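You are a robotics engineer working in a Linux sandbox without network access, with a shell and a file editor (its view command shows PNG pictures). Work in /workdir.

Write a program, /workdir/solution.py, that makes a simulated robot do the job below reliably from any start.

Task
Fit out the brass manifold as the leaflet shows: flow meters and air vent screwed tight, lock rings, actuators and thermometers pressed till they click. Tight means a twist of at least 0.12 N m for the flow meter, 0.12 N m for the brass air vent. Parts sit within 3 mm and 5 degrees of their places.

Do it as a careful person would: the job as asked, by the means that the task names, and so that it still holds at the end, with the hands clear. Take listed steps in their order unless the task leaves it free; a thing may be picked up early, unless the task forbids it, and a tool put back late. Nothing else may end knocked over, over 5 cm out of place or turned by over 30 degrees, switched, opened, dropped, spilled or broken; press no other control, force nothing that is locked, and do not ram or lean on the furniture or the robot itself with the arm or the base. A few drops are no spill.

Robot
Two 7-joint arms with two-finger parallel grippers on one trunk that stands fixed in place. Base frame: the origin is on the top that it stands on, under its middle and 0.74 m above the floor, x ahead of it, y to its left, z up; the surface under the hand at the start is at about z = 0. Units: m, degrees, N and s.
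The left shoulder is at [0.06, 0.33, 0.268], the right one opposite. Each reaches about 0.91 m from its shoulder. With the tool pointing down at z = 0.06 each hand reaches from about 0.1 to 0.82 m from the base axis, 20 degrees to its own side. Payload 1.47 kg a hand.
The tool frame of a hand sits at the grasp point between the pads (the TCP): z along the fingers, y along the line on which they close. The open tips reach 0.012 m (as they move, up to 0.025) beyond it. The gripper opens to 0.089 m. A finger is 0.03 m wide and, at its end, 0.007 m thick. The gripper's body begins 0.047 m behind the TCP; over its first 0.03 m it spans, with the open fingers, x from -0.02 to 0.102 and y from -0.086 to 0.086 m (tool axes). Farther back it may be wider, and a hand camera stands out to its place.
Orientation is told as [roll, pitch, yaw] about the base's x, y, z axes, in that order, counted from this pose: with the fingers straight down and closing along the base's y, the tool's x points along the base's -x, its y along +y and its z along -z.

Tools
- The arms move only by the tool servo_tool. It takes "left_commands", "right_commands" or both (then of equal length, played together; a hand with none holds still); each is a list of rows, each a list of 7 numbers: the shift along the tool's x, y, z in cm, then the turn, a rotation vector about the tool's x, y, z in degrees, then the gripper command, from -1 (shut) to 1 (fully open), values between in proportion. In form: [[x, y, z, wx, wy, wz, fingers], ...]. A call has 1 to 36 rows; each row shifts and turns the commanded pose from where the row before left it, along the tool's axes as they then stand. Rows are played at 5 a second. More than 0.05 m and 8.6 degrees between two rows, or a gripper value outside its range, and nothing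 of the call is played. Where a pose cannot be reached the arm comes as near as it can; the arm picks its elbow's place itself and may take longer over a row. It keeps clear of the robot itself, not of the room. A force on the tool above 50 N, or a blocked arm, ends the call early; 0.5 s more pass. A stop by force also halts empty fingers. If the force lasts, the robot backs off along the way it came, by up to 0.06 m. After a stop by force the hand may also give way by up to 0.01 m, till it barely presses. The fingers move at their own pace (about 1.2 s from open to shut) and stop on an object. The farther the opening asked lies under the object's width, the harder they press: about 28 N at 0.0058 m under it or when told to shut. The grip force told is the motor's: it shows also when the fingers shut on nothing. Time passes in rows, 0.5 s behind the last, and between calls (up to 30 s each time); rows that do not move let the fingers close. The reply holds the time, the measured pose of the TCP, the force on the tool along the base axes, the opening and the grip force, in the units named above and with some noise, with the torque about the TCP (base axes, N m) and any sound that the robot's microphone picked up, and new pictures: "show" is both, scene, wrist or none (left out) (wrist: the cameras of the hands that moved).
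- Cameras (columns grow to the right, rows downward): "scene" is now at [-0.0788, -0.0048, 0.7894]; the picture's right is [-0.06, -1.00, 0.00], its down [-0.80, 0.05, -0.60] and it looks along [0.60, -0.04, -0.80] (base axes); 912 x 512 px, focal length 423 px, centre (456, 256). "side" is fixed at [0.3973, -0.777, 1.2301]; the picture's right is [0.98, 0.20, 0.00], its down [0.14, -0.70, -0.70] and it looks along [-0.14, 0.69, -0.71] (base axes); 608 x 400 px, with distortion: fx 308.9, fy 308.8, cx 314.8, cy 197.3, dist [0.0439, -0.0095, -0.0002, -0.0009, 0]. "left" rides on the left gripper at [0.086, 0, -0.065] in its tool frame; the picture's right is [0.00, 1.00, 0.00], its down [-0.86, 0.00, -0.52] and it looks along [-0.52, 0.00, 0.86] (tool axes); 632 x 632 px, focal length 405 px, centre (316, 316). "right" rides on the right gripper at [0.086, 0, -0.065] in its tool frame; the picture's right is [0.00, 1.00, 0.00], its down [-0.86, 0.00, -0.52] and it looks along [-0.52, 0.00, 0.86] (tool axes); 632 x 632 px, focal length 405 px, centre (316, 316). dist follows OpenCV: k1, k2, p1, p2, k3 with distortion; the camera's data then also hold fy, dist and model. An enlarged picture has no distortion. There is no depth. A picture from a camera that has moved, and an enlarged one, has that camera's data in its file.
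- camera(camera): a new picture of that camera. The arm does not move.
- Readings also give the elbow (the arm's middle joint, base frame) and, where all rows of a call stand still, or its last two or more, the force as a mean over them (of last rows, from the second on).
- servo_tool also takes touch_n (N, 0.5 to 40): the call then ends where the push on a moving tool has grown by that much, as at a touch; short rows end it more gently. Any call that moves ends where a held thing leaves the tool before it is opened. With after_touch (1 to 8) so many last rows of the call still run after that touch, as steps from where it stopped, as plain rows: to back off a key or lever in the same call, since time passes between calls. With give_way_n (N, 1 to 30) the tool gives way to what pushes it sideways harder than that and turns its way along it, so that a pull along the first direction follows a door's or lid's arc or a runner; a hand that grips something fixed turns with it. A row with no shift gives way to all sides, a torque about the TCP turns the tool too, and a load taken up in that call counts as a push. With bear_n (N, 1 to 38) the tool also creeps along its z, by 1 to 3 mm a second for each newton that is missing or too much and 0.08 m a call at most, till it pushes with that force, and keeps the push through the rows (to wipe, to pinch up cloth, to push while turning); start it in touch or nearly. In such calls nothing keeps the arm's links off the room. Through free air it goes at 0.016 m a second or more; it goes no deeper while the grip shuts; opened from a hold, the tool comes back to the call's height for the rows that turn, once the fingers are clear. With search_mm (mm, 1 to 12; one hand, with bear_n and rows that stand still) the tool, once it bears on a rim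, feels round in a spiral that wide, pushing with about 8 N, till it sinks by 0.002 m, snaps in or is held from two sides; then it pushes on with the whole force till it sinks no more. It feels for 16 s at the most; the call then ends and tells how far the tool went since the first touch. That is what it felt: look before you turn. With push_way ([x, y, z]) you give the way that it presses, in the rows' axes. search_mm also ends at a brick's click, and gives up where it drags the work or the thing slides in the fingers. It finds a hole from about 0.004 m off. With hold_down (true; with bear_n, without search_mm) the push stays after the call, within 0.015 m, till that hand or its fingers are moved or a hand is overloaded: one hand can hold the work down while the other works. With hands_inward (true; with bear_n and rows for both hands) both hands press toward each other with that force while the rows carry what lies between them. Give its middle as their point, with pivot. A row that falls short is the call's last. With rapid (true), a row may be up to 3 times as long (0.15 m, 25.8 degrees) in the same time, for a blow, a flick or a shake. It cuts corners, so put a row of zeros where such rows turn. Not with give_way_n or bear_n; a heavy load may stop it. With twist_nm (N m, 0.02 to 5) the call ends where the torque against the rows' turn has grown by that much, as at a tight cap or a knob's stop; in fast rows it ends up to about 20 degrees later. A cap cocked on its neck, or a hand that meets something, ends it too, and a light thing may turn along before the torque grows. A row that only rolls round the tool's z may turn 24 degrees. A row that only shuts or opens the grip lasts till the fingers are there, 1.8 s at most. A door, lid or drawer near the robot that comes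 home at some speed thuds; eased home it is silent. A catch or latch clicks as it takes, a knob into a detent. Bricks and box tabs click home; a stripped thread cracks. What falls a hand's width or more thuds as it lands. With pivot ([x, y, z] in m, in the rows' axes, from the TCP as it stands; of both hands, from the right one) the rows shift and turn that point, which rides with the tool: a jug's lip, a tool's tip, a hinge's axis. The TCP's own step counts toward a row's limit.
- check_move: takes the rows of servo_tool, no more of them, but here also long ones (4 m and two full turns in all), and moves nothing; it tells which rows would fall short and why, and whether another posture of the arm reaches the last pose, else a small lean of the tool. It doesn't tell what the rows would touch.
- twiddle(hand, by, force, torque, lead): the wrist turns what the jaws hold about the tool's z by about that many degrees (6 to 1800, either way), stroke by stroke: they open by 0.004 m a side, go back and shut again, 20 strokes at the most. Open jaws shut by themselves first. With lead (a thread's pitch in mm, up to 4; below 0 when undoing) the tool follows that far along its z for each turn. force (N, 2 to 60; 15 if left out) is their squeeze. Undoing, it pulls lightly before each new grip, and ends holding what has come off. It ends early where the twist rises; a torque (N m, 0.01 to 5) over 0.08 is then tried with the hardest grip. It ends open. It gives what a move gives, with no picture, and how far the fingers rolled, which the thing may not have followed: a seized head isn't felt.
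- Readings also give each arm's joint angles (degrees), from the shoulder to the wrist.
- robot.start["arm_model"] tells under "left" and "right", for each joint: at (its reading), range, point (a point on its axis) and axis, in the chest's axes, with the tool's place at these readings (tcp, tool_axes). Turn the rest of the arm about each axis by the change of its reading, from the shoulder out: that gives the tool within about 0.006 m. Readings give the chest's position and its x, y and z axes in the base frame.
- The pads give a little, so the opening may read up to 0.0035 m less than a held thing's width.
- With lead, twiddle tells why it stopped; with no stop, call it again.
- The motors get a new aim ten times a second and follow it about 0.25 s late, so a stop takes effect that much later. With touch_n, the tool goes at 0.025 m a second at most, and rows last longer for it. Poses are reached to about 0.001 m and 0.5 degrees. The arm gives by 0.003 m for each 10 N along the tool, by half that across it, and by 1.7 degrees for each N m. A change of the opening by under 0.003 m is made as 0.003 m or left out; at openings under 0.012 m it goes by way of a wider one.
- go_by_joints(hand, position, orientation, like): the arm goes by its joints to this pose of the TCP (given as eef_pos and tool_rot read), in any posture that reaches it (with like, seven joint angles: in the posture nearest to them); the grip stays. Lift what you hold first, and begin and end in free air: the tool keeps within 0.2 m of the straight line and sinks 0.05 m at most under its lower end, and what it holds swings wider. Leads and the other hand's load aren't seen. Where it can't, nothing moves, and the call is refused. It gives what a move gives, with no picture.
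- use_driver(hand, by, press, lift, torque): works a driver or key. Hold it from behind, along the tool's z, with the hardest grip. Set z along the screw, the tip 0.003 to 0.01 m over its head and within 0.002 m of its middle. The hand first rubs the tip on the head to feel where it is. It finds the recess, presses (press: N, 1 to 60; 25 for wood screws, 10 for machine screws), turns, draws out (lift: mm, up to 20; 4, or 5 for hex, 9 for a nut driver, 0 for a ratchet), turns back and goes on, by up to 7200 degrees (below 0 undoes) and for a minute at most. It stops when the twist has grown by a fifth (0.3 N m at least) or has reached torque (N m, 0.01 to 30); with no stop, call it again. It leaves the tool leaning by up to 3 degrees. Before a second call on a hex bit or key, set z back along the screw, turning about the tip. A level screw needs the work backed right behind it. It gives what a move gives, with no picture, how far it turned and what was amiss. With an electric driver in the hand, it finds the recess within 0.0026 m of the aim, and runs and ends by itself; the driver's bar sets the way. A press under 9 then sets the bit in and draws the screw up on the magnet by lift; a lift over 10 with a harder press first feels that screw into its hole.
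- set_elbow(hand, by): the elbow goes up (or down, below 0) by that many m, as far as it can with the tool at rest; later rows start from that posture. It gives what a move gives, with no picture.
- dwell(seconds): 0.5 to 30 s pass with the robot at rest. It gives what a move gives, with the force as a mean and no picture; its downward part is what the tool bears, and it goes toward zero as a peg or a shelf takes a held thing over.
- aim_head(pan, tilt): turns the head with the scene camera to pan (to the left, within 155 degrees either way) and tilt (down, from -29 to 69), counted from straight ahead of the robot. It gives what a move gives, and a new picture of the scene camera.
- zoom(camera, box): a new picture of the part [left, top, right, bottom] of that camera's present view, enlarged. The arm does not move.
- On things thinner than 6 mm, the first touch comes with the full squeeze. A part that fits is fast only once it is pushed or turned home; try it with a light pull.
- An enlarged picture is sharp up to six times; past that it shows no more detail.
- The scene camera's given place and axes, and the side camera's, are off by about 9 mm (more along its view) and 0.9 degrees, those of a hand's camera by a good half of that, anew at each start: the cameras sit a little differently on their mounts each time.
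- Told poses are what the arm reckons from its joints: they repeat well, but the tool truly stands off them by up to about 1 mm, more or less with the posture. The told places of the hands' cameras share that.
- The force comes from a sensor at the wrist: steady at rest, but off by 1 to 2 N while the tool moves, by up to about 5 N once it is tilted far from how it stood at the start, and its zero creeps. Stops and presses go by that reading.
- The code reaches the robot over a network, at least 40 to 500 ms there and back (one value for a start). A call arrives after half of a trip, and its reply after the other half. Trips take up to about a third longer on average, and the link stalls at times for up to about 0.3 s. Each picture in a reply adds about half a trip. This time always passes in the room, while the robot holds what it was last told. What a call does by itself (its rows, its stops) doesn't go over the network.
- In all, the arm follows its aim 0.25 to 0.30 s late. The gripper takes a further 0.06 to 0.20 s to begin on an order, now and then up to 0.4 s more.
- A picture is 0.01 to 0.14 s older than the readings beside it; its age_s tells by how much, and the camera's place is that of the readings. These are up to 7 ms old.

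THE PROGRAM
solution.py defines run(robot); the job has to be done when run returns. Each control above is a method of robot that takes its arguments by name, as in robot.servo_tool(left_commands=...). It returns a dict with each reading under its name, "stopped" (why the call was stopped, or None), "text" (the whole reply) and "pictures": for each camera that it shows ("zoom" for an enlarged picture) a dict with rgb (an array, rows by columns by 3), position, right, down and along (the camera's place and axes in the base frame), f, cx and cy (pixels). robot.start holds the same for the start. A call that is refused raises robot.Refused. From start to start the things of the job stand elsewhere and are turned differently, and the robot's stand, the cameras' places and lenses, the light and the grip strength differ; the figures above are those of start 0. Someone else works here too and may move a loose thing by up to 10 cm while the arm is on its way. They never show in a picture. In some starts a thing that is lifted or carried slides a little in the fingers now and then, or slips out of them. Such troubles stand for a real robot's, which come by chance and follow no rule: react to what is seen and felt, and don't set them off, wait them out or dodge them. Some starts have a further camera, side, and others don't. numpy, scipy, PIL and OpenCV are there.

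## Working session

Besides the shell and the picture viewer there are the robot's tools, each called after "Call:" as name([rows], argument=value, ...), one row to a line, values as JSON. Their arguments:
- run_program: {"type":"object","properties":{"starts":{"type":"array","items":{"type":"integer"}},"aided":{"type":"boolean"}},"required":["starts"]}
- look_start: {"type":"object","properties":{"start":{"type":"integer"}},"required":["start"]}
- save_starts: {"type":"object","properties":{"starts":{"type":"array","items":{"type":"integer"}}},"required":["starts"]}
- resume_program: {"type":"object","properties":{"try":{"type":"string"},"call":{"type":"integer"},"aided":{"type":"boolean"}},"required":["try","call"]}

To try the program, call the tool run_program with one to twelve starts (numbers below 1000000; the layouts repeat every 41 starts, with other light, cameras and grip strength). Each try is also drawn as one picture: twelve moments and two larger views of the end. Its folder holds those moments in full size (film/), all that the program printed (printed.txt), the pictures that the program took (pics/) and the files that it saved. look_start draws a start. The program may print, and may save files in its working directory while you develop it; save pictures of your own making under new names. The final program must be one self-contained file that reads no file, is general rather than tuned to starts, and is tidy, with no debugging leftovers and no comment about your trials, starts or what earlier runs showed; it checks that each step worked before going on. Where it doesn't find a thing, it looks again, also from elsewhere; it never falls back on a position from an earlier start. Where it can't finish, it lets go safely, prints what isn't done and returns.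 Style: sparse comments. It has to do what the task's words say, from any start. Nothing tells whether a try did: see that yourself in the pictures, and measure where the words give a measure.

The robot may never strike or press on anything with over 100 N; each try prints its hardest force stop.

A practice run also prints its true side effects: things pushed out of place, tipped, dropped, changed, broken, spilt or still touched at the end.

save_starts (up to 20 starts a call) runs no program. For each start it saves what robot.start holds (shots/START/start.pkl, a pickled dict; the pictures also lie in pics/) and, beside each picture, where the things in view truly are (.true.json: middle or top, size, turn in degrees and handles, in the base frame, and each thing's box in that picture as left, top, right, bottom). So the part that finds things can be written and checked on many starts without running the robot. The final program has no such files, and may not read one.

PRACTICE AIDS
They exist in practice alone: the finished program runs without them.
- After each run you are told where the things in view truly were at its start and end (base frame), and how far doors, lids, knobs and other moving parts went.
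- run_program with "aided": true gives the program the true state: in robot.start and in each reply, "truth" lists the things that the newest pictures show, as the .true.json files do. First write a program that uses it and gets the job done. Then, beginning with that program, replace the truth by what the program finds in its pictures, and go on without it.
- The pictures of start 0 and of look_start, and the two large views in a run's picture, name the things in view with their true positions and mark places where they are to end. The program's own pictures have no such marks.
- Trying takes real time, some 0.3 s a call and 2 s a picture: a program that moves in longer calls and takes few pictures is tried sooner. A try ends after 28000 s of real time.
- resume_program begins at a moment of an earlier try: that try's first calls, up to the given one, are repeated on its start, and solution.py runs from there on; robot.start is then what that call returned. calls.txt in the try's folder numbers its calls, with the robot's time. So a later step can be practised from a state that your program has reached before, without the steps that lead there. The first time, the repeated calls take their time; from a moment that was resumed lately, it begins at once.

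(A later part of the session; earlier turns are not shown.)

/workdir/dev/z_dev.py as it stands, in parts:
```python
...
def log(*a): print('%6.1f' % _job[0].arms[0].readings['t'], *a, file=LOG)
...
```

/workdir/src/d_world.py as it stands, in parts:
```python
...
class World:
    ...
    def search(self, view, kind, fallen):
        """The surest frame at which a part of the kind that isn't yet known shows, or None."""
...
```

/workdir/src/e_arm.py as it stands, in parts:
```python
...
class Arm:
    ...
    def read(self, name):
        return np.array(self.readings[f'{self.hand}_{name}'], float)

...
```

```bash
cd /workdir && n=$(grep -n "thud" runs/011_start31/log.txt | head -1 | cut -d: -f1); sed -n "$((n-14)),$((n+90))p" runs/011_start31/log.txt | cut -c1-220
```

```text
 783.0   r servo 1  p [  73.5 -305.7  199.5] F [-0.2  0.1  0. ] M0.01 w40.9 q [ 4 51 -3 46  2 83  1] 
 783.0 VIEW 44 ['g', 'pick', 'aim_at']
 789.4   r servo 28 {'touch_n': 6} p [  76.6 -306.4   59. ] F [0.  0.5 0.2] M0.01 w40.9 q [ 4 56 -3 60  2 64  1] 
 790.3   r servo 1  p [  76.8 -306.4   59.5] F [-0.4  0.3  0.1] M0.02 w40.9 q [ 4 56 -3 60  2 64  1] 
 790.3 VIEW 45 ['g', 'pick', 'aim_at']
 792.0   r servo 5 {'touch_n': 6} p [  75.4 -304.    39. ] F [-0.3  0.4  0.4] M0.01 w40.9 q [ 4 57 -3 62  2 61  1] 
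 792.9   r servo 1  p [  75.2 -304.2   38.9] F [-0.4  0.4  0. ] M0.01 w40.9 q [ 4 57 -3 62  2 61  1] 
 792.9 VIEW 46 ['g', 'pick', 'aim_at']
 793.9   r servo 1 {'touch_n': 10} p [  75.5 -305.4   39. ] F [0.  0.3 0.3] M0.02 w40.9 q [ 3 57 -2 62  2 61  1] 
 794.7   r servo 1 {'touch_n': 10} p [  75.6 -305.4   39. ] F [-0.1  0.4  0.3] M0.01 w40.9 q [ 4 57 -3 62  2 61  1] 
 796.1   r servo 1  p [  75.6 -305.4   39. ] F [0.  1.  0.5] M0.01 w26.8 q [ 4 57 -3 62  2 61  1] 
 797.1   r servo 2  p [  76.1 -304.7   55. ] F [-0.3  0.7 -0.3] M0.00 w26.8 q [ 4 56 -3 61  2 63  1] true-believed [-0.6 -0.2  0.2] tilt 0
 799.0   r servo 6  p [  75.  -305.9  199.6] F [-0.3  0.5 -0.7] M0.00 w26.8 q [ 3 52 -3 44  2 84  1] true-believed [ 0.5 -0.2  0.6] tilt 0
 799.0 == insert [-55. -50. 119.] t0
 800.8      >> heard thud stopped in row 6 (right hand): the held thing left the tool; the commanded pose is now the measured one
 800.8   r servo 9  p [  -4.9 -151.1  203.8] F [ 0.2 -0.   0.1] M0.01 w0.0 q [15 34  2 74 -2 72 -1] 
 800.8 SETBACK the lock ring slipped out of the fingers
 800.8 == fit lock ring [-55. -50. 119.] t0
 802.8   r servo 1  p [  -4.7 -150.8  203.6] F [0.  0.5 0.3] M0.01 w88.4 q [15 34  2 74 -2 72 -1] 
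 802.8      >>  thud, thud 
 804.6   r servo 6  p [ -77.2 -167.8  203.5] F [-0.2  0.6  0. ] M-0.03 w88.4 q [ 14   4   2 126  -2  24   2] 
 805.5   r servo 1  p [ -76.7 -167.9  203.5] F [-0.1  0.4  0.4] M-0.02 w88.4 q [ 14   4   2 126  -2  24   2] 
 805.5 VIEW 47 ['fit', 'find', 'view_of']
 805.5 == in_seat 0.8s False sure 0.00 lock ring [  -2.  -150.3  176.7] t0 true-believed [-52.8 150.  -59.6] true tilt 0
 805.5 == search 0.0s lock ring fallen=False sure 0.00 None None
 805.5 == search 0.0s lock ring fallen=True sure 0.00 None None
 807.6   r servo 3  p [ -75.6 -263.8  200.5] F [ 0.   0.4 -0.2] M-0.02 w88.4 q [  9   1  -2 130   0  24   0] 
 808.4   r servo 1  p [ -75.7 -264.2  200.3] F [0.1 0.7 0.4] M-0.03 w88.4 q [  9   1  -2 130   0  24   0] 
 808.4 VIEW 48 ['fit', 'find', 'view_of']
 808.4 == in_seat 0.1s False sure 0.00 lock ring [  -2.  -150.3  176.7] t0 true-believed [-52.8 150.  -59.6] true tilt 0
 808.4 == search 0.0s lock ring fallen=False sure 0.00 None None
 808.4 == search 0.0s lock ring fallen=True sure 0.00 None None
 810.8   r servo 7  p [-67.4 -32.5 200.1] F [-0.1  0.7 -0.2] M-0.03 w88.4 q [ 21  15   8 112  -5  28   4] 
 811.6   r servo 1  p [-68.  -32.1 199.6] F [-0.2  0.5  0.1] M-0.02 w88.4 q [ 21  15   8 113  -5  28   4] 
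 811.6 VIEW 49 ['find', 'view_of', 'look_at_manifold']
 811.6 == align 0.2s [-0.1  0.   0.1] [0. 0. 0.]
 811.6 == in_seat 0.7s False sure 0.00 lock ring [  -2.  -150.3  176.7] t0 true-believed [-52.8 150.  -59.6] true tilt 0
 811.6 == search 0.0s lock ring fallen=False sure 0.00 None None
 811.6 == search 0.0s lock ring fallen=True sure 0.00 None None
 815.9   r servo 13  p [-250.3 -379.2  380.2] F [0.2 0.2 0.1] M0.00 w88.4 q [  5 -22 -10 113  -4  88   3] 
 817.7   l servo 1  p [-249.3  379.4  381.2] F [-0.1 -0.3  0.1] M-0.01 w88.7 q [ -9 -21   1 113   0  88   0] 
 820.1   l servo 9  p [-69.5 274.4 203.5] F [-0.3 -1.3 -1.2] M0.05 w88.7 q [ -3   2   8 129   0  24  -1] 
 821.0   l servo 1  p [-69.  275.4 204.1] F [ 0.  -1.1 -0.9] M0.04 w88.7 q [ -3   2   8 129   1  24  -1] 
 821.0 VIEW 50 ['fit', 'find', 'view_of']
 821.0 == in_seat 0.1s False sure 0.00 lock ring [  -2.  -150.3  176.7] t0 true-believed [-52.8 150.  -59.6] true tilt 0
 821.0 == search 0.0s lock ring fallen=False sure 0.00 None None
 821.0 == search 0.0s lock ring fallen=True sure 0.00 None None
 823.9   l servo 9  p [-249.4  379.1  380.2] F [-0.1 -0.3 -0.2] M-0.02 w88.7 q [ -9 -21   1 113   0  88   0] 
 828.9   r servo 22  p [  -9.2 -183.4  200.5] F [-0.4  1.   0.5] M0.01 w88.4 q [ 11  29  -1  84  11  66 -81] 
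 829.7   r servo 1  p [  -9.8 -183.8  199.8] F [0.  0.3 0. ] M0.02 w88.4 q [ 11  28  -1  84  11  66 -81] 
 829.7 VIEW 51 ['fit', 'find', 'view_of']
 829.7 == in_seat 0.2s False sure 0.00 lock ring [  -2.  -150.3  176.7] t0 true-believed [-52.8 150.  -59.6] true tilt 0
 829.7 == search 0.0s lock ring fallen=False sure 0.00 None None
 829.7 == search 0.0s lock ring fallen=True sure 0.00 None None
 831.6   r servo 4  p [ -12.  -292.3  200.7] F [-0.1  0.6  0.2] M0.02 w88.4 q [  6  25  -7  89  14  64 -83] 
 832.4   r servo 1  p [ -11.8 -292.7  200.3] F [0.  0.3 0.2] M0.02 w88.4 q [  6  25  -7  89  14  64 -83] 
 832.4 VIEW 52 ['fit', 'find', 'view_of']
 832.4 == in_seat 0.1s False sure 0.00 lock ring [  -2.  -150.3  176.7] t0 true-believed [-52.8 150.  -59.6] true tilt 0
 832.4 == search 0.0s lock ring fallen=False sure 0.00 None None
 832.4 == search 0.0s lock ring fallen=True sure 0.00 None None
 834.9   r servo 8  p [  2.2 -35.  200.8] F [0.4 0.6 0.3] M0.02 w88.4 q [ 21  44   3  60   7  74 -77] 
 835.7   r servo 1  p [  0.9 -34.2 200.3] F [-0.1  0.4  0. ] M0.01 w88.4 q [ 21  43   3  60   8  74 -77] 
 835.7 VIEW 53 ['find', 'view_of', 'look_at_manifold']
 835.7 == align 0.2s [ 0.1 -0.   0. ] [-0.  0. -0.]
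 835.7 == in_seat 0.8s False sure 0.09 lock ring [  -2.  -150.3  176.7] t0 true-believed [-52.8 150.  -59.6] true tilt 0
 835.7 == search 0.0s lock ring fallen=False sure 0.00 None None
 835.7 == search 0.0s lock ring fallen=True sure 0.00 None None
 841.2   r servo 14  p [-252.1 -377.3  379.7] F [0.4 0.1 0.2] M0.01 w88.4 q [ 10 -22 -14 113  -5  88   6] 
 844.6   l servo 10  p [-19.6 237.4 200.6] F [ 0.1 -0.4 -0.4] M0.01 w88.7 q [  3  24  12  91 -17  64  84] 
 846.2   l servo 1  p [-19.4 237.3 200.2] F [ 0.1 -0.7 -0.3] M0.02 w88.7 q [  3  24  12  91 -17  64  84] 
 846.2 VIEW 54 ['fit', 'find', 'view_of']
 846.2 == in_seat 0.1s False sure 0.00 lock ring [  -2.  -150.3  176.7] t0 true-believed [-52.8 150.  -59.6] true tilt 0
 846.2 == search 0.0s lock ring fallen=False sure 0.00 None None
 846.2 == search 0.0s lock ring fallen=True sure 0.00 None None
 849.3   l servo 10  p [-249.   380.6  380.9] F [-0.1 -0.4  0.1] M-0.01 w88.7 q [ -8 -21   0 113   0  88   0] 
 853.1   r servo 12  p [ -19.3 -120.5  200.8] F [ 0.2  0.4 -0.1] M0.00 w88.4 q [ 22  30   2  81 -12  66  81] 
 854.7   r servo 1  p [ -19.4 -120.5  200.7] F [ 0.1  0.4 -0.1] M0.00 w88.4 q [ 22  30   2  81 -12  66  81] 
 854.7 VIEW 55 ['fit', 'find', 'view_of']
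 854.7 == in_seat 0.9s False sure 0.00 lock ring [  -2.  -150.3  176.7] t0 true-believed [-52.8 150.  -59.6] true tilt 0
 854.7 == search 0.0s lock ring fallen=False sure 0.00 None None
 854.7 == search 0.0s lock ring fallen=True sure 0.00 None None
 857.3   r servo 4  p [ -12.3 -226.7  199.7] F [0.  0.5 0.6] M-0.01 w88.4 q [ 15  26  -2  88 -10  64  80] 
 858.1   r servo 1  p [ -11.9 -227.1  199.6] F [-0.2  0.4  0.1] M0.01 w88.4 q [ 15  26  -2  88 -10  64  80] 
 858.1 VIEW 56 ['fit', 'find', 'view_of']
 858.1 == in_seat 0.5s False sure 0.00 lock ring [  -2.  -150.3  176.7] t0 true-believed [-52.8 150.  -59.6] true tilt 0
 858.1 == search 0.0s lock ring fallen=False sure 0.00 None None
 858.1 == search 0.0s lock ring fallen=True sure 0.00 None None
 861.0   r servo 8  p [-22.   26.2 199.8] F [0.1 0.1 0.1] M0.00 w88.4 q [ 32  47   4  54 -13  77  80] 
 861.9   r servo 1  p [-22.3  26.1 199.9] F [0.1 0.2 0.3] M0.01 w88.4 q [ 32  47   4  54 -13  77  80] 
 861.9 VIEW 57 ['find', 'view_of', 'look_at_manifold']
 861.9 == align 0.2s [ 0.1  0.1 -0.2] [0. 0. 0.]
 861.9 == in_seat 0.8s False sure 0.00 lock ring [  -2.  -150.3  176.7] t0 true-believed [-52.8 150.  -59.6] true tilt 0
 861.9 == search 0.0s lock ring fallen=False sure 0.00 None None
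 861.9 == search 0.0s lock ring fallen=True sure 0.00 None None
 866.8   r servo 15  p [-249.9 -380.3  379.2] F [0.1 0.9 0.6] M0.01 w88.4 q [  7 -22 -12 113  -4  88   4] 
 871.4   l servo 20  p [ -0.3 288.8 200.7] F [ 0.1 -0.2  0.2] M-0.02 w88.7 q [ -3  27   5  87   8  64 -79] 
 872.2   l servo 1  p [ -0.3 288.7 200.4] F [-0.1 -0.2  0.2] M-0.01 w88.7 q [ -3  27   5  87   8  64 -79] 
 872.2 VIEW 58 ['fit', 'find', 'view_of']
 872.2 == in_seat 0.1s False sure 0.00 lock ring [  -2.  -150.3  176.7] t0 true-believed [-52.8 150.  -59.6] true tilt 0
 872.2 == search 0.0s lock ring fallen=False sure 0.00 None None
 872.2 == search 0.0s lock ring fallen=True sure 0.00 None None
 872.2 SETBACK no lock ring is to be found that a hand can take
 872.2 == fit lock ring [-55. -50. 119.] t0
 877.3   l servo 20  p [-249.2  381.6  380.4] F [-0.2 -0.4  0. ] M0.00 w88.7 q [ -7 -21  -1 113   0  88   0] 
 880.0   r servo 10  p [ -76.4 -166.9  199.8] F [0.3 0.5 0.4] M0.00 w88.4 q [ 18   4  -1 126   0  24   1] 
```

```bash
cd /workdir && grep -n "repose\|align.*False\|follow\|SETBACK" runs/011_start31/log.txt | cut -c1-170 | awk 'NR>2' | head -40; n=$(grep -n "repose" runs/011_start31/log.txt | head -1 | cut -d: -f1); sed -n "$((n-3)),$((n+10))p" runs/011_start31/log.txt | cut -c1-200; grep -l feel_for_hole runs/011_*/log.txt
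```

```text
324: 574.4 SETBACK the left arm was stopped: stopped in row 1 (left hand): the held thing left the tool; the commanded pose is now the measured one
364: 611.4 SETBACK the left arm was stopped: stopped in row 2 (left hand): the held thing left the tool; the commanded pose is now the measured one
405: 649.9 SETBACK the left arm was stopped: stopped in row 2 (left hand): the held thing left the tool; the commanded pose is now the measured one
550: 800.8 SETBACK the lock ring slipped out of the fingers
635: 872.2 SETBACK no lock ring is to be found that a hand can take
718: 949.2 SETBACK no lock ring is to be found that a hand can take
801:1028.0 SETBACK no lock ring is to be found that a hand can take
884:1103.3 SETBACK no lock ring is to be found that a hand can take
967:1177.1 SETBACK no lock ring is to be found that a hand can take
1050:1248.8 SETBACK no lock ring is to be found that a hand can take
1073:1267.8 == repose [-249.5 -378.7  373.5] t180
1085:1282.1 == repose [  -8.2 -184.4  200. ] t170
1108:1298.1 == repose [-245.2 -380.5  357.1] t180
1120:1312.3 == repose [ -19.2 -120.2  200. ] t170
1127:1317.6 == follow 0.1s False air vent [ -89.5 -225.8   13.5] t0 sure 0.35 true-believed [-0.3 -3.7  2.2] true tilt 0
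1141:1332.3 == repose [-23.2  25.8 200. ] t170
1147:1340.9 == align 0.2s False
1149:1340.9 == follow 0.1s False actuator [  4.9 225.8  12.1] t0 sure 0.13 true-believed [-0.  -0.1  0.1] true tilt 0
1150:1340.9 == follow 0.1s False actuator [-75.  225.9  12. ] t0 sure 0.08 true-believed [-0.1 -0.1  0.3] true tilt 0
1158:1374.5 == repose [-245.2 -380.5  357.1] t180
1172:1382.9 SETBACK no lock ring is to be found that a hand can take
1176:1395.1 == repose [ -76.  -168.1  200. ] t155
1195:1411.3 == repose [-68.7 -32.9 200. ] t155
1201:1416.6 == align 0.2s False
1206:1421.0 == repose [-245.2 -380.5  357.1] t180
1218:1436.6 == repose [  -8.1 -184.4  200. ] t170
1225:1443.2 == follow 0.1s False air vent [ -77.7 -235.6   12. ] t0 sure 0.14 true-believed [-12.    6.3   3.7] true tilt 0
1239:1466.2 == repose [  1.1 -34.7 200. ] t170
1245:1473.8 == align 0.2s False
1251:1479.7 == repose [-245.2 -380.5  357.1] t180
1263:1493.9 == repose [ -19.2 -120.2  200. ] t170
1270:1499.4 == follow 0.0s False air vent [ -79.7 -199.6   12. ] t0 sure 0.10 true-believed [-10.1 -29.7   3.7] true tilt 0
1284:1514.5 == repose [-23.2  25.8 200. ] t170
1290:1521.6 == align 0.2s False
1292:1521.6 == follow 0.1s False actuator [  5.  225.7  12. ] t0 sure 0.11 true-believed [-0.   0.1  0.2] true tilt 0
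1293:1521.6 == follow 0.1s False actuator [-74.9 225.6  12. ] t0 sure 0.07 true-believed [-0.2  0.2  0.2] true tilt 0
1301:1555.3 == repose [-245.2 -380.5  357.1] t180
1315:1563.6 SETBACK no lock ring is to be found that a hand can take
1319:1575.9 == repose [ -76.  -168.1  200. ] t155
1338:1592.7 == repose [-68.7 -32.9 200. ] t155
1263.5 == search 0.0s lock ring fallen=False sure 0.00 None None
1263.5 == search 0.0s lock ring fallen=True sure 0.00 None None
1267.8   r servo 13  p [-246.1 -381.5  367.8] F [-0.3  0.2  0.2] M0.02 w88.4 q [ 14 -22 -17 113  -6  88   6] 
1267.8 == repose [-249.5 -378.7  373.5] t180
1268.6   r servo 1  p [-249.  -378.2  373.3] F [-0.1  0.6  0.3] M0.01 w88.4 q [ 14 -22 -17 113  -6  89   7] 
1269.9   r go_by   p [-245.1 -380.3  361.3] F [-0.6  0.2  0.3] M0.02 w88.4 q [ -8 -21   0 115   0  86   0] 
1270.7   r servo 1  p [-249.4 -378.8  373.1] F [-0.3  0.4  0.2] M0.01 w88.4 q [ -7 -22   0 113   0  88   0] 
1273.1   l servo 9  p [-69.4 275.2 199.4] F [ 0.2 -0.8 -1.4] M0.03 w88.7 q [  2   2   4 130   0  24  -1] 
1274.0   l servo 1  p [-69.6 275.5 199.6] F [ 0.1 -0.9 -1.1] M0.03 w88.7 q [  2   2   4 130   0  24  -1] 
1274.0 VIEW 122 ['fit', 'find', 'view_of']
1274.0 == in_seat 0.1s False sure 0.00 lock ring [  -2.  -150.3  176.7] t0 true-believed [-52.8 150.  -59.6] true tilt 0
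1274.0 == search 0.0s lock ring fallen=False sure 0.00 None None
1274.0 == search 0.0s lock ring fallen=True sure 0.00 None None
1276.9   l servo 9  p [-250.2  379.3  379.6] F [ 0.3 -0.2  0.1] M-0.02 w88.7 q [ -4 -21  -3 113  -1  88   1] 
runs/011_start0/log.txt
runs/011_start9/log.txt
```

```bash
cd /workdir && for s in 0 9; do n=$(grep -n "== feel_for_hole" runs/011_start$s/log.txt | head -1 | cut -d: -f1); sed -n "$((n-14)),$((n+12))p" runs/011_start$s/log.txt | cut -c1-230 | sed 's/ q \[[^]]*\]//'; echo ------; done
```

```text
 503.2 == insert [-55.  50. 119.] t0
 506.2   r servo 11  p [-52.7  50.7 201.8] F [ 1.   0.8 -0.4] M-0.01 w26.2 true-believed [1.4 0.3 0.6] tilt 0
 507.1   r servo 1  p [-53.2  50.1 201.7] F [ 0.5  0.2 -0.1] M-0.01 w26.2 true-believed [ 0.9 -0.1  0.7] tilt 0
 507.1 VIEW 30 ['insert', 'bring', 'look_at_manifold']
 507.1 == align 0.2s [ 0.7 -0.   0.1] [-0. -0.  0.]
 507.1 == hold foot [ 0.  -0.3  0. ] turn [-0.  -0.8  0. ]
 508.9   r servo 3 {'touch_n': 6} p [-54.5  49.6 192. ] F [ 0.9  0.3 -0.1] M-0.01 w26.2 true-believed [ 2.  -0.1 -0.3] tilt 1
 509.8   r servo 1 {'touch_n': 10} p [-54.5  49.6 191.8] F [ 0.4  0.5 -0.2] M0.00 w26.2 true-believed [ 2.  -0.2 -0.1] tilt 0
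 510.7   r servo 1 {'touch_n': 10} p [-54.7  49.7 191.6] F [ 0.8  0.5 -0.1] M0.00 w26.2 true-believed [ 2.  -0.2  0.1] tilt 1
 513.9   r servo 25 {'touch_n': 4} p [-54.7  49.8 171.9] F [ 0.4 -0.1  0.1] M-0.01 w26.2 true-believed [ 1.  -0.3 -0.2] tilt 1
 513.9      >> stopped in row 13 (right hand): the force on the tool changed by as much as was asked; the commanded pose now   
 515.2   r servo 3 {'touch_n': 12} p [-54.9  49.7 168.5] F [ 0.7  0.2 -0.3] M-0.01 w26.2 true-believed [ 1.2 -0.2  0.2] tilt 1
 518.4   r servo 13 {'touch_n': 4} p [-54.5  49.8 150. ] F [ 0.4 -0.6  0.3] M0.00 w26.2 true-believed [ 1.  -0.4  0.7] tilt 0
 518.4      >> stopped in row 12 (right hand): the force on the tool changed by as much as was asked; the commanded pose now   
 518.4 == feel_for_hole
 525.2   r servo 2 {'bear_n': 9} p [-54.   50.1 144.6] F [1.3 1.2 0.3] M-0.01 w25.8 true-believed [ 0.3 -2.   2. ] tilt 1
 525.2      >> stopped in row 2 (right hand): it sank and bears again, or is held from two sides; the commanded pose is now t  
 525.2 t: 525.2
left_eef_pos: [0.4201, 0.3801, 0.3797]
left_tool_rot: [0.2, 0.2, -172.4]
left_wrist_force: [-0.5, 0.1, 0.2]
left_mean force: [-0.37, 0.12, 0.06]
left_moment: [-0.01, -0.06, 0.0]
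left_grip_width: 0.0384
left_gripper_force: 0.0
left_joint angles: [-6.7, -21.5, -1.1, 113.3, -0.2, 88.0, 0.0]
left_elbow: [0.0021, 0.3238, 0.5601]
------
 885.7 == align 0.3s [ 0.3 -0.2  0.2] [ 0.  0. -0.]
 885.7 == hold foot [ 0.1 -0.1  0.3] turn [-0.1  0.3 -0. ]
 889.7   l servo 13 {'touch_n': 6} p [ 55.2  -0.1 157.1] F [-0.1  0.3 -1. ] M-0.01 w42.1 true-believed [-0.5 -0.7 -5. ] tilt 0
 890.7   l servo 1 {'touch_n': 10} p [ 55.2  -0.2 157.2] F [-0.   0.2 -1.1] M-0.01 w42.1 true-believed [-0.6 -0.5 -5.1] tilt 1
 892.8   l servo 10 {'touch_n': 4} p [ 54.9  -0.6 147.9] F [-0.3  0.3 -0.2] M-0.01 w42.1 true-believed [-0.2 -0.2 -4.8] tilt 0
 892.8      >> stopped in row 7 (left hand): the force on the tool changed by as much as was asked; the commanded pose now li  
 894.2   l servo 3 {'touch_n': 12} p [ 55.1  -0.7 147.8] F [-1.7  1.3  4.6] M-0.01 w42.1 true-believed [-0.4 -0.1 -5.7] tilt 0
 895.7   l servo 3 {'touch_n': 12} p [ 55.1  -0.8 147.8] F [-2.6  1.9  6. ] M-0.01 w42.1 true-believed [-0.4  0.  -5.7] tilt 0
 897.1   l servo 3 {'touch_n': 12} p [ 54.8  -0.7 147.8] F [-0.3  0.3  6.4] M-0.01 w42.1 true-believed [-0.2 -0.  -5.7] tilt 1
 898.3   l servo 2  p [ 54.4  -0.6 147.8] F [-0.2 -0.3  2.9] M-0.01 w42.1 true-believed [ 0.3 -0.2 -5.7] tilt 1
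 899.5   l servo 2  p [ 54.4  -0.3 147.9] F [ 0.  -0.1  2.1] M-0.01 w42.1 true-believed [ 0.3 -0.5 -5.8] tilt 1
 900.7   l servo 2  p [ 54.4  -0.4 147.9] F [ 0.2 -0.2  0.9] M-0.01 w42.1 true-believed [-0.7 -0.4 -4.8] tilt 1
 902.2   l servo 5 {'touch_n': 4} p [ 54.7  -0.6 147.9] F [-0.1  0.1  1. ] M-0.01 w42.1 true-believed [-0.  -0.3 -4.8] tilt 1
 902.2      >> stopped in row 4 (left hand): the force on the tool changed by as much as was asked; the commanded pose now li  
 902.2 == feel_for_hole
 919.5   l servo 2 {'bear_n': 9} p [ 55.7  -0.1 147.4] F [-6.3 -0.8  9.1] M-0.01 w42.1 true-believed [-0.9 -0.6 -5.3] tilt 0
 919.5 t: 919.5
left_eef_pos: [0.6259, 0.0003, 0.1469]
left_tool_rot: [0.0, -0.1, 109.4]
left_wrist_force: [-6.3, -0.8, 9.1]
left_mean force: [0.43, 0.36, 7.04]
left_moment: [0.06, 0.3, -0.01]
left_grip_width: 0.0421
left_gripper_force: 26.8
left_joint angles: [11.4, 45.0, 29.9, 70.5, -22.1, 70.1, -29.3]
left_elbow: [0.289, 0.2569, 0.443]
right_eef_pos: [0.4201, -0.3793, 0.3808]
------
```

View /workdir/start0/pics/000_scene.png

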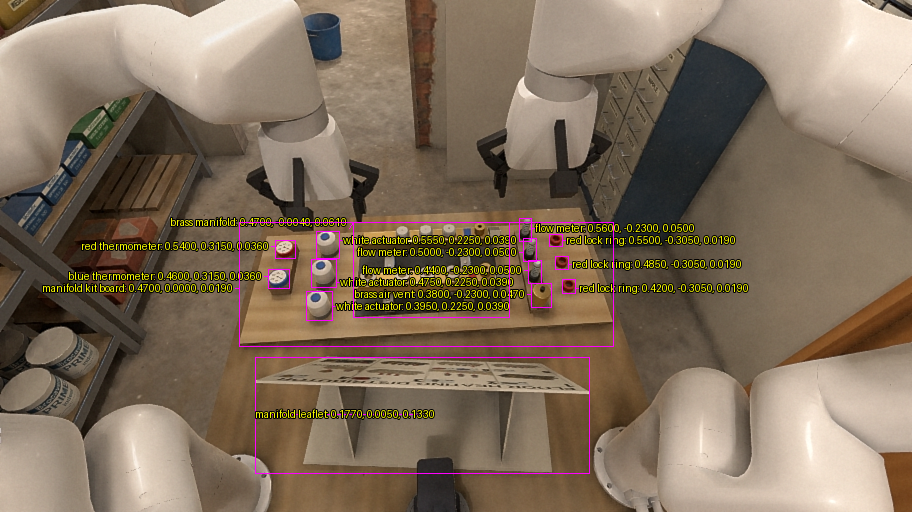

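```bash
cd /workdir && s=9; n=$(grep -n "== feel_for_hole" runs/011_start$s/log.txt | head -1 | cut -d: -f1); sed -n "$((n-24)),$((n-13))p;$((n+14)),$((n+70))p" runs/011_start$s/log.txt | grep -v "^left_\|^right_\|^chest\|^head" | cut -c1-200 | sed 's/ q \[[^]]*\]//'; cat dev/rec.py; cat dev/lib.py
```

```text
 873.7   l servo 1 {'touch_n': 10} p [  4.5 225.9  57.7] F [-0.   0.1 -0.1] M-0.01 w56.6 
 874.7   l servo 1 {'touch_n': 10} p [  3.9 224.6  57.6] F [-0.   0.1  0.1] M-0.01 w56.6 
 875.7   l servo 1 {'touch_n': 10} p [  4.  224.8  57.7] F [-0.   0.2 -0.1] M-0.01 w56.6 
 877.8   l servo 1  p [  4.3 225.1  57.1] F [-0.   0.2  0.3] M-0.01 w42.5 
 879.0   l servo 2  p [  3.6 225.6  72. ] F [-0.2 -0.1 -1.1] M-0.02 w42.5 true-believed [ 0.4 -0.2  0.8] tilt 0
 881.0   l servo 6  p [  4.6 225.5 220.5] F [-0.   0.1 -1. ] M-0.01 w42.5 true-believed [-0.5 -0.2  0.3] tilt 0
 881.0 == insert [55.  0. 96.] t0
 884.7   l servo 14  p [ 54.8  -0.4 220.1] F [-0.2  0.3 -0.9] M-0.01 w42.5 true-believed [-0.4 -0.   0.6] tilt 1
 885.7   l servo 1  p [ 54.5  -0.1 219.9] F [-0.1  0.4 -1. ] M-0.01 w42.5 true-believed [-0.1 -0.3  0.8] tilt 1
 885.7 VIEW 55 ['insert', 'bring', 'look_at_manifold']
 885.7 == align 0.3s [ 0.3 -0.2  0.2] [ 0.  0. -0.]
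 885.7 == hold foot [ 0.1 -0.1  0.3] turn [-0.1  0.3 -0. ]
 920.7   l servo 2  p [ 55.2   0.2 147.5] F [-1.6 -2.4  3.2] M0.00 w42.1 true-believed [-0.5  0.1 -5.4] tilt 1
 921.9   l servo 2  p [ 54.5   0.4 147.6] F [-0.4 -3.1  0.3] M-0.01 w42.1 true-believed [ 0.2 -0.1 -4.5] tilt 1
 923.1   l servo 2  p [ 54.5   0.3 147.6] F [-0.5 -2.5  0.1] M-0.01 w42.1 true-believed [ 0.2 -0.  -4.5] tilt 1
 924.3   l servo 2  p [ 54.9   0.1 147.6] F [-1.8 -1.7 -1.1] M-0.01 w42.1 true-believed [-0.2  0.1 -4.5] tilt 0
 925.6   l servo 2  p [ 54.8  -0.  147.6] F [-1.2 -1.  -0.7] M-0.01 w42.1 true-believed [-0.1  0.2 -4.5] tilt 1
 927.0   l servo 5 {'touch_n': 4} p [ 54.9  -0.  147.6] F [-1.  -0.3  0.4] M0.00 w42.1 true-believed [-0.2  0.2 -5.5] tilt 1
 927.0      >> stopped in row 4 (left hand): the force on the tool changed by as much as was asked; the commanded pose now li  
 928.4   l servo 3 {'touch_n': 12} p [ 55.2  -0.2 147.6] F [-1.6  0.5  4.4] M-0.01 w42.1 true-believed [-0.5 -0.6 -5.5] tilt 1
 929.8   l servo 3 {'touch_n': 12} p [ 55.2  -0.2 147.5] F [-1.5  0.1  6.9] M0.00 w42.1 true-believed [-0.5 -0.6 -5.4] tilt 1
 931.2   l servo 3 {'touch_n': 12} p [ 55.   -0.3 147.5] F [-0.8  0.5  9. ] M0.00 w42.1 true-believed [-0.4 -0.4 -5.4] tilt 1
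 932.7   l servo 3 {'touch_n': 12} p [ 55.   -0.4 147.5] F [-1.1  0.7 10.3] M0.00 w42.1 true-believed [-0.4 -0.3 -5.4] tilt 1
 933.9   l servo 2  p [ 54.8  -0.3 147.6] F [ 0.  -0.3  5.3] M0.00 w42.1 true-believed [-0.2 -0.4 -5.5] tilt 1
 935.1   l servo 2  p [ 54.2   0.1 147.7] F [ 1.  -0.7  2.5] M0.00 w42.1 true-believed [-0.6  0.2 -5.6] tilt 1
 936.3   l servo 2  p [ 54.3  -0.  147.7] F [ 0.8 -0.5  0.6] M0.00 w42.1 true-believed [-0.6 -0.8 -5.6] tilt 1
 937.8   l servo 5 {'touch_n': 4} p [ 54.4  -0.1 147.7] F [ 0.1 -0.2  0.8] M0.00 w42.1 true-believed [-0.7 -0.7 -5.6] tilt 0
 937.8      >> stopped in row 3 (left hand): the force on the tool changed by as much as was asked; the commanded pose now li  
 939.0   l servo 2  p [ 53.7  -0.4 162.1] F [-0.1  0.  -1.3] M-0.01 w42.1 true-believed [ 0.1 -0.5 -5. ] tilt 0
 940.4   l servo 3  p [ 53.8   0.1 220.2] F [ 0.1  0.2 -1. ] M-0.01 w42.1 true-believed [-0.   0.  -5.1] tilt 0
 942.0   l servo 4  p [ 55.7  -0.4 220.7] F [-0.   0.2 -1.1] M-0.01 w42.1 true-believed [-0.  -0.5 -5.6] tilt 1
 943.1   l servo 1  p [ 55.8  -0.4 220.7] F [-0.2  0.2 -1.1] M-0.01 w42.1 true-believed [-0.1 -0.5 -4.6] tilt 1
 943.1 VIEW 56 ['insert', 'bring', 'look_at_manifold']
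 943.1 == align 0.3s [-0.1  0.3 -0.1] [ 0.  0. -0.]
 943.1 == hold foot [ 0.1 -0.2  6.1] turn [0.4 0.3 0. ]
 947.0   l servo 12 {'touch_n': 6} p [ 55.   -0.1 162.3] F [-0.3 -0.  -0.6] M-0.02 w42.1 true-believed [-0.3 -0.5  0.9] tilt 0
 948.0   l servo 1 {'touch_n': 10} p [ 54.8  -0.2 163.8] F [ 0.1  0.1 -1. ] M-0.01 w42.1 true-believed [ 0.1 -0.3  1.4] tilt 0
 949.0   l servo 1 {'touch_n': 10} p [ 54.9  -1.3 163. ] F [-0.   0.1 -0.8] M-0.01 w42.1 true-believed [-0.1 -0.5  1.2] tilt 0
 950.0   l servo 1 {'touch_n': 10} p [ 54.6  -0.  162.8] F [-0.2 -0.  -0.8] M-0.01 w42.1 true-believed [ 0.1 -0.6  1.4] tilt 0
 952.9   l servo 10 {'touch_n': 4} p [ 55.1  -0.4 147.6] F [-0.1 -0.   0.2] M-0.01 w42.1 true-believed [-0.4 -0.2  0.6] tilt 0
 952.9      >> stopped in row 10 (left hand): the force on the tool changed by as much as was asked; the commanded pose now l  
 952.9 == press actuator [  3.9 225.2  11.9] t0 [55.  0. 96.] t0
 954.3   l servo 3 {'touch_n': 12} p [ 55.3  -0.5 147.5] F [-1.6  1.2  4.6] M-0.01 w42.1 true-believed [-0.6 -0.1  0.7] tilt 0
 955.7   l servo 3 {'touch_n': 12} p [ 55.2  -0.4 147.5] F [-1.3  0.3  6.6] M-0.01 w42.1 true-believed [-0.5 -0.1  0.7] tilt 0
 957.1   l servo 3 {'touch_n': 12} p [ 55.   -0.5 147.4] F [-1.3  1.2 10.5] M-0.01 w42.1 true-believed [-0.4 -0.   0.8] tilt 0
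 958.6   l servo 3 {'touch_n': 12} p [ 55.1  -0.6 147.4] F [-2.9  2.2 14.4] M-0.01 w42.1 true-believed [-0.5  0.1  0.8] tilt 0
 960.0   l servo 3 {'touch_n': 12} p [ 55.1  -0.6 147.3] F [-3.7  2.4 18.3] M-0.01 w42.1 true-believed [-0.5  0.1  0.9] tilt 0
 961.4   l servo 3 {'touch_n': 12} p [ 55.   -0.7 147.2] F [-3.6  2.5 21.3] M-0.01 w42.1 true-believed [-0.5  0.3  1. ] tilt 1
 962.8   l servo 3 {'touch_n': 12} p [ 54.7  -0.6 147. ] F [-3.7  2.1 24.7] M-0.01 w42.1 true-believed [-0.4 -0.8  1.2] tilt 1
 964.2   l servo 3 {'touch_n': 12} p [ 54.7  -0.1 145.8] F [-3.2  3.4 27.8] M0.01 w42.1 true-believed [-0.3 -0.2  1.4] tilt 0
 964.2      >>  snap 
 965.4   l servo 2  p [ 54.6  -0.1 145.8] F [ 6.9 -4.4 11.1] M0.04 w42.1 true-believed [-0.3 -0.1  1.4] tilt 0
 966.6   l servo 2  p [ 54.7  -0.1 145.8] F [ 3.6 -1.8  7.5] M0.03 w42.1 true-believed [-0.3 -0.2  1.4] tilt 0
 967.8   l servo 2  p [ 54.7  -0.2 145.8] F [ 1.4 -1.1  4.3] M0.05 w42.1 true-believed [-0.3 -0.2  1.4] tilt 0
 969.0   l servo 2  p [ 54.7  -0.2 145.8] F [ 2.8 -2.1  1.6] M0.05 w42.1 true-believed [-0.2 -0.2  1.4] tilt 0
 970.2   l servo 2  p [ 54.8  -0.2 145.8] F [ 0.  -1.6  1.6] M0.08 w42.1 true-believed [-0.3 -0.3  1.4] tilt 0
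 971.4   l servo 2  p [ 54.8  -0.2 145.8] F [ 0.9 -2.8  0.6] M0.06 w42.1 true-believed [-0.3 -0.3  1.4] tilt 0
 972.6   l servo 1  p [ 54.7   0.8 145.7] F [-0.3 -0.  -0.4] M-0.01 w51.1 
 973.8   l servo 2  p [ 53.9   0.5 160.9] F [-0.3 -0.2 -0.3] M-0.01 w51.1 
 975.0   l servo 2  p [ 54.8   0.5 197.6] F [-0.3 -0.  -0.5] M-0.02 w51.1 
 976.0   l servo 1  p [ 55.    0.9 197.3] F [-0.3  0.1 -0.4] M-0.02 w51.1 
 976.0 VIEW 57 ['fit', 'inspect', 'look_at_manifold']
 976.0 == align 0.3s [ 0.1 -0.2 -0.2] [ 0.  0. -0.]
 976.0 == in_seat 0.2s True sure 0.97 actuator [55.1 -0.1 94.9] t0 true-believed [-0.2 -0.3  0.4] true tilt 0
 976.0 == fit actuator [55. 50. 96.] t0
 976.0 == pick actuator [ 83.7 225.4  11.9] t0 left [ 0.   0.  45.6] t180  [ 83.9 225.2  57.5] t180 lean 0 depth 6 side -0 open 57
 978.2   l servo 1  p [ 55.1   0.6 197. ] F [-0.3  0.3 -0.3] M-0.01 w56.6 
 981.6   l servo 13  p [ 83.1 225.4 195.6] F [-0.4  0.4 -0.1] M-0.01 w56.6 
 982.6   l servo 1  p [ 84.  225.2 195.8] F [-0.6  0.2 -0.1] M-0.01 w56.6 
exec(open('/workdir/dev/lib.py').read())
BYNAME={k.name:k for k in KINDS}
TRUE={'flow meter':METER,'red lock ring':RING,'brass air vent':VENT,'white actuator':ACTUATOR,'red thermometer':RED_THERMOMETER,'blue thermometer':BLUE_THERMOMETER}
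def load(run): return pickle.load(open(f'/workdir/runs/{run}/rec.pkl','rb'))
def mkview(r):
    kit,eye,told=Frame(*r['kit']),Frame(*r['eye']),Frame(*r['told'])
    hand=[(b,eye.inverse()) for b in finger_boxes(r['width'],1)]
    if r['held']: hand.append((BYNAME[r['held'][0]].shape,eye.inverse()*Frame(*r['held'][1])))
    return View(dict(rgb=cv2.imdecode(r['png'],1)[...,::-1].copy(),f=r['f'],cx=316,cy=316),kit.inverse()*told*eye,hand)
def mkworld(r):
    w=World(); w.wood=r['wood']
    for n,s,f in r['parts']:
        p=Part(BYNAME[n],Frame(*f)); p.state=s; w.parts.append(p)
    return w
import pickle,json,sys,glob,time
for _f in sorted(glob.glob('/workdir/src/[a-y]_*.py')): exec(compile(open(_f).read(),_f,'exec'))
np.set_printoptions(precision=4, suppress=True, linewidth=200)
def R_rpy(rpy): return Rotation.from_euler('xyz', rpy, degrees=True).as_matrix() @ DOWNWARD
def draw(view,uvs,sc=1,box=None):
    im=cv2.resize(view.rgb[...,::-1],None,fx=sc,fy=sc,interpolation=cv2.INTER_CUBIC)
    for uv in uvs:
        for u,v in (uv+0.5)*sc-0.5: cv2.circle(im,(int(u*16),int(v*16)),12,(0,255,0),-1,cv2.LINE_AA,4)
    if box is not None:
        x,y,s=[int(k*sc) for k in box]; x=min(max(x,0),im.shape[1]-s); y=min(max(y,0),im.shape[0]-s); im=im[y:y+s,x:x+s]
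    return im
def sheet(ims,n,name='/workdir/v/a.png',size=None):
    if size: ims=[cv2.resize(i,size if isinstance(size,tuple) else (size,size),interpolation=cv2.INTER_AREA) for i in ims]
    ims=list(ims)
    while len(ims)%n: ims.append(ims[0]*0)
    cv2.imwrite(name,np.vstack([np.hstack(ims[i:i+n]) for i in range(0,len(ims),n)]))
```

```bash
cd /workdir && for d in runs/011_start*; do python3 - "$d" <<'E'
import sys,re
L=open(sys.argv[1]+'/log.txt').read().split('\n')
out=[]
prev=None
for i,l in enumerate(L):
    m=re.search(r'true-believed \[([^\]]*)\] tilt (\d+)',l)
    if m and 'servo' in l:
        v=[float(x) for x in m.group(1).split()]; t=int(m.group(2))
        if (max(abs(x) for x in v)>2.5 or t>3) and "'touch_n': 12" not in l and not prev:
            out.append(l[:7]+' '+l[9:18]+str(v)+' t%d'%t); prev=True
    if '== fit' in l: prev=None; out.append(l.split('fit')[1].split('[')[0].strip()[:4])
print(sys.argv[1][9:], ' | '.join(out)[:900])
E
done
```

```text
start0 flow |  104.2  r servo 2[-0.6, 0.2, -15.0] t1 | flow | flow | lock | lock | lock | air  |  666.1  r servo 6[1.9, 0.1, 2.9] t0 | actu | actu |  865.5  l servo 1[0.1, 0.5, -3.1] t0 | actu | red  | blue
start1 flow | flow | flow | lock |  491.1  r servo 2[-0.5, 0.0, 2.7] t0 | lock |  577.9  r servo 2[0.4, 0.2, 2.7] t0 | lock |  660.4  r servo 2[-0.5, 0.0, 5.4] t0 | air  | actu | actu | actu | red  | blue
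start24 flow | flow | flow | lock |  476.7  r servo 2[0.4, 0.3, 6.0] t0 | lock | lock | lock |  637.1  r servo 2[-0.1, 0.1, 6.4] t0 | lock | air  |  716.9  r servo 2[1.7, 1.3, 3.3] t0 | actu | actu | actu | red  | blue
start3 flow | flow | flow | lock | lock | lock |  656.0  r servo 2[0.3, 0.7, 4.8] t0 | air  |  726.3  r servo 2[2.6, 0.8, 3.4] t0 | actu | actu | actu | actu | red  | blue
start31 flow |  105.8  r servo 2[2.9, -1.0, 2.4] t0 | flow | flow | lock |  501.4  r servo 2[-0.3, -0.6, 5.8] t0 | lock | lock | lock | lock | lock |  738.1  r servo 2[0.4, -0.0, 3.4] t0 | lock | lock | lock | lock | lock | lock | lock | lock | lock | lock
start35 flow | flow | flow |  366.4  l servo 2[1.1, 0.3, 2.6] t0 | lock | lock | lock |  638.2  l servo 2[-0.4, 0.6, 5.9] t0 | air  | actu | actu | actu | red  | blue
start4 flow | flow | flow | lock | lock |  575.0  r servo 2[-0.1, -0.2, 3.2] t0 | lock |  669.2  r servo 2[0.5, -0.8, 3.9] t0 | lock | lock | lock | lock | lock | lock | lock | lock | lock | air  | 1105.7  r servo 2[2.6, 0.5, 3.1] t1 | actu | actu | actu | red  | blue
start5 flow | flow | flow | lock | lock |  569.8  r servo 2[0.4, -0.2, 3.1] t0 | lock |  670.8  r servo 2[0.3, 0.1, 3.5] t0 | air  | actu | actu | actu | red  | blue
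start6 flow | flow | flow | lock |  499.5  r servo 2[0.1, 0.4, 3.7] t0 | lock |  555.5  r servo 2[0.7, 0.9, 4.1] t0 | lock |  639.6  r servo 2[0.4, 0.7, 4.8] t0 | lock | lock | lock | air  |  798.1  r servo 2[2.6, 0.9, 2.6] t1 | actu | actu | actu | actu | red  | blue
start7 flow | flow | flow | lock |  485.7  r servo 2[0.7, 0.3, 7.0] t0 | lock |  574.7  r servo 2[0.8, 0.4, 5.4] t0 | lock | air  |  678.6  r servo 2[2.4, 0.7, 3.2] t1 | actu | actu | actu | red  | blue
start8 flow |   98.8  r servo 2[2.7, 1.4, 2.4] t0 | flow | flow | lock |  482.9  r servo 2[0.5, 0.2, 3.1] t0 | lock | lock | lock | lock |  686.8  r servo 2[0.1, 0.2, 3.7] t0 | air  |  738.6  r servo 2[1.9, 0.4, 2.9] t0 | actu | actu | actu | red  | blue
start9 flow | flow | flow | lock |  506.0  r servo 2[0.4, -0.1, 3.2] t0 | lock | lock | air  | actu | actu |  889.7  l servo 1[-0.5, -0.7, -5.0] t0 | actu | red  | blue
```

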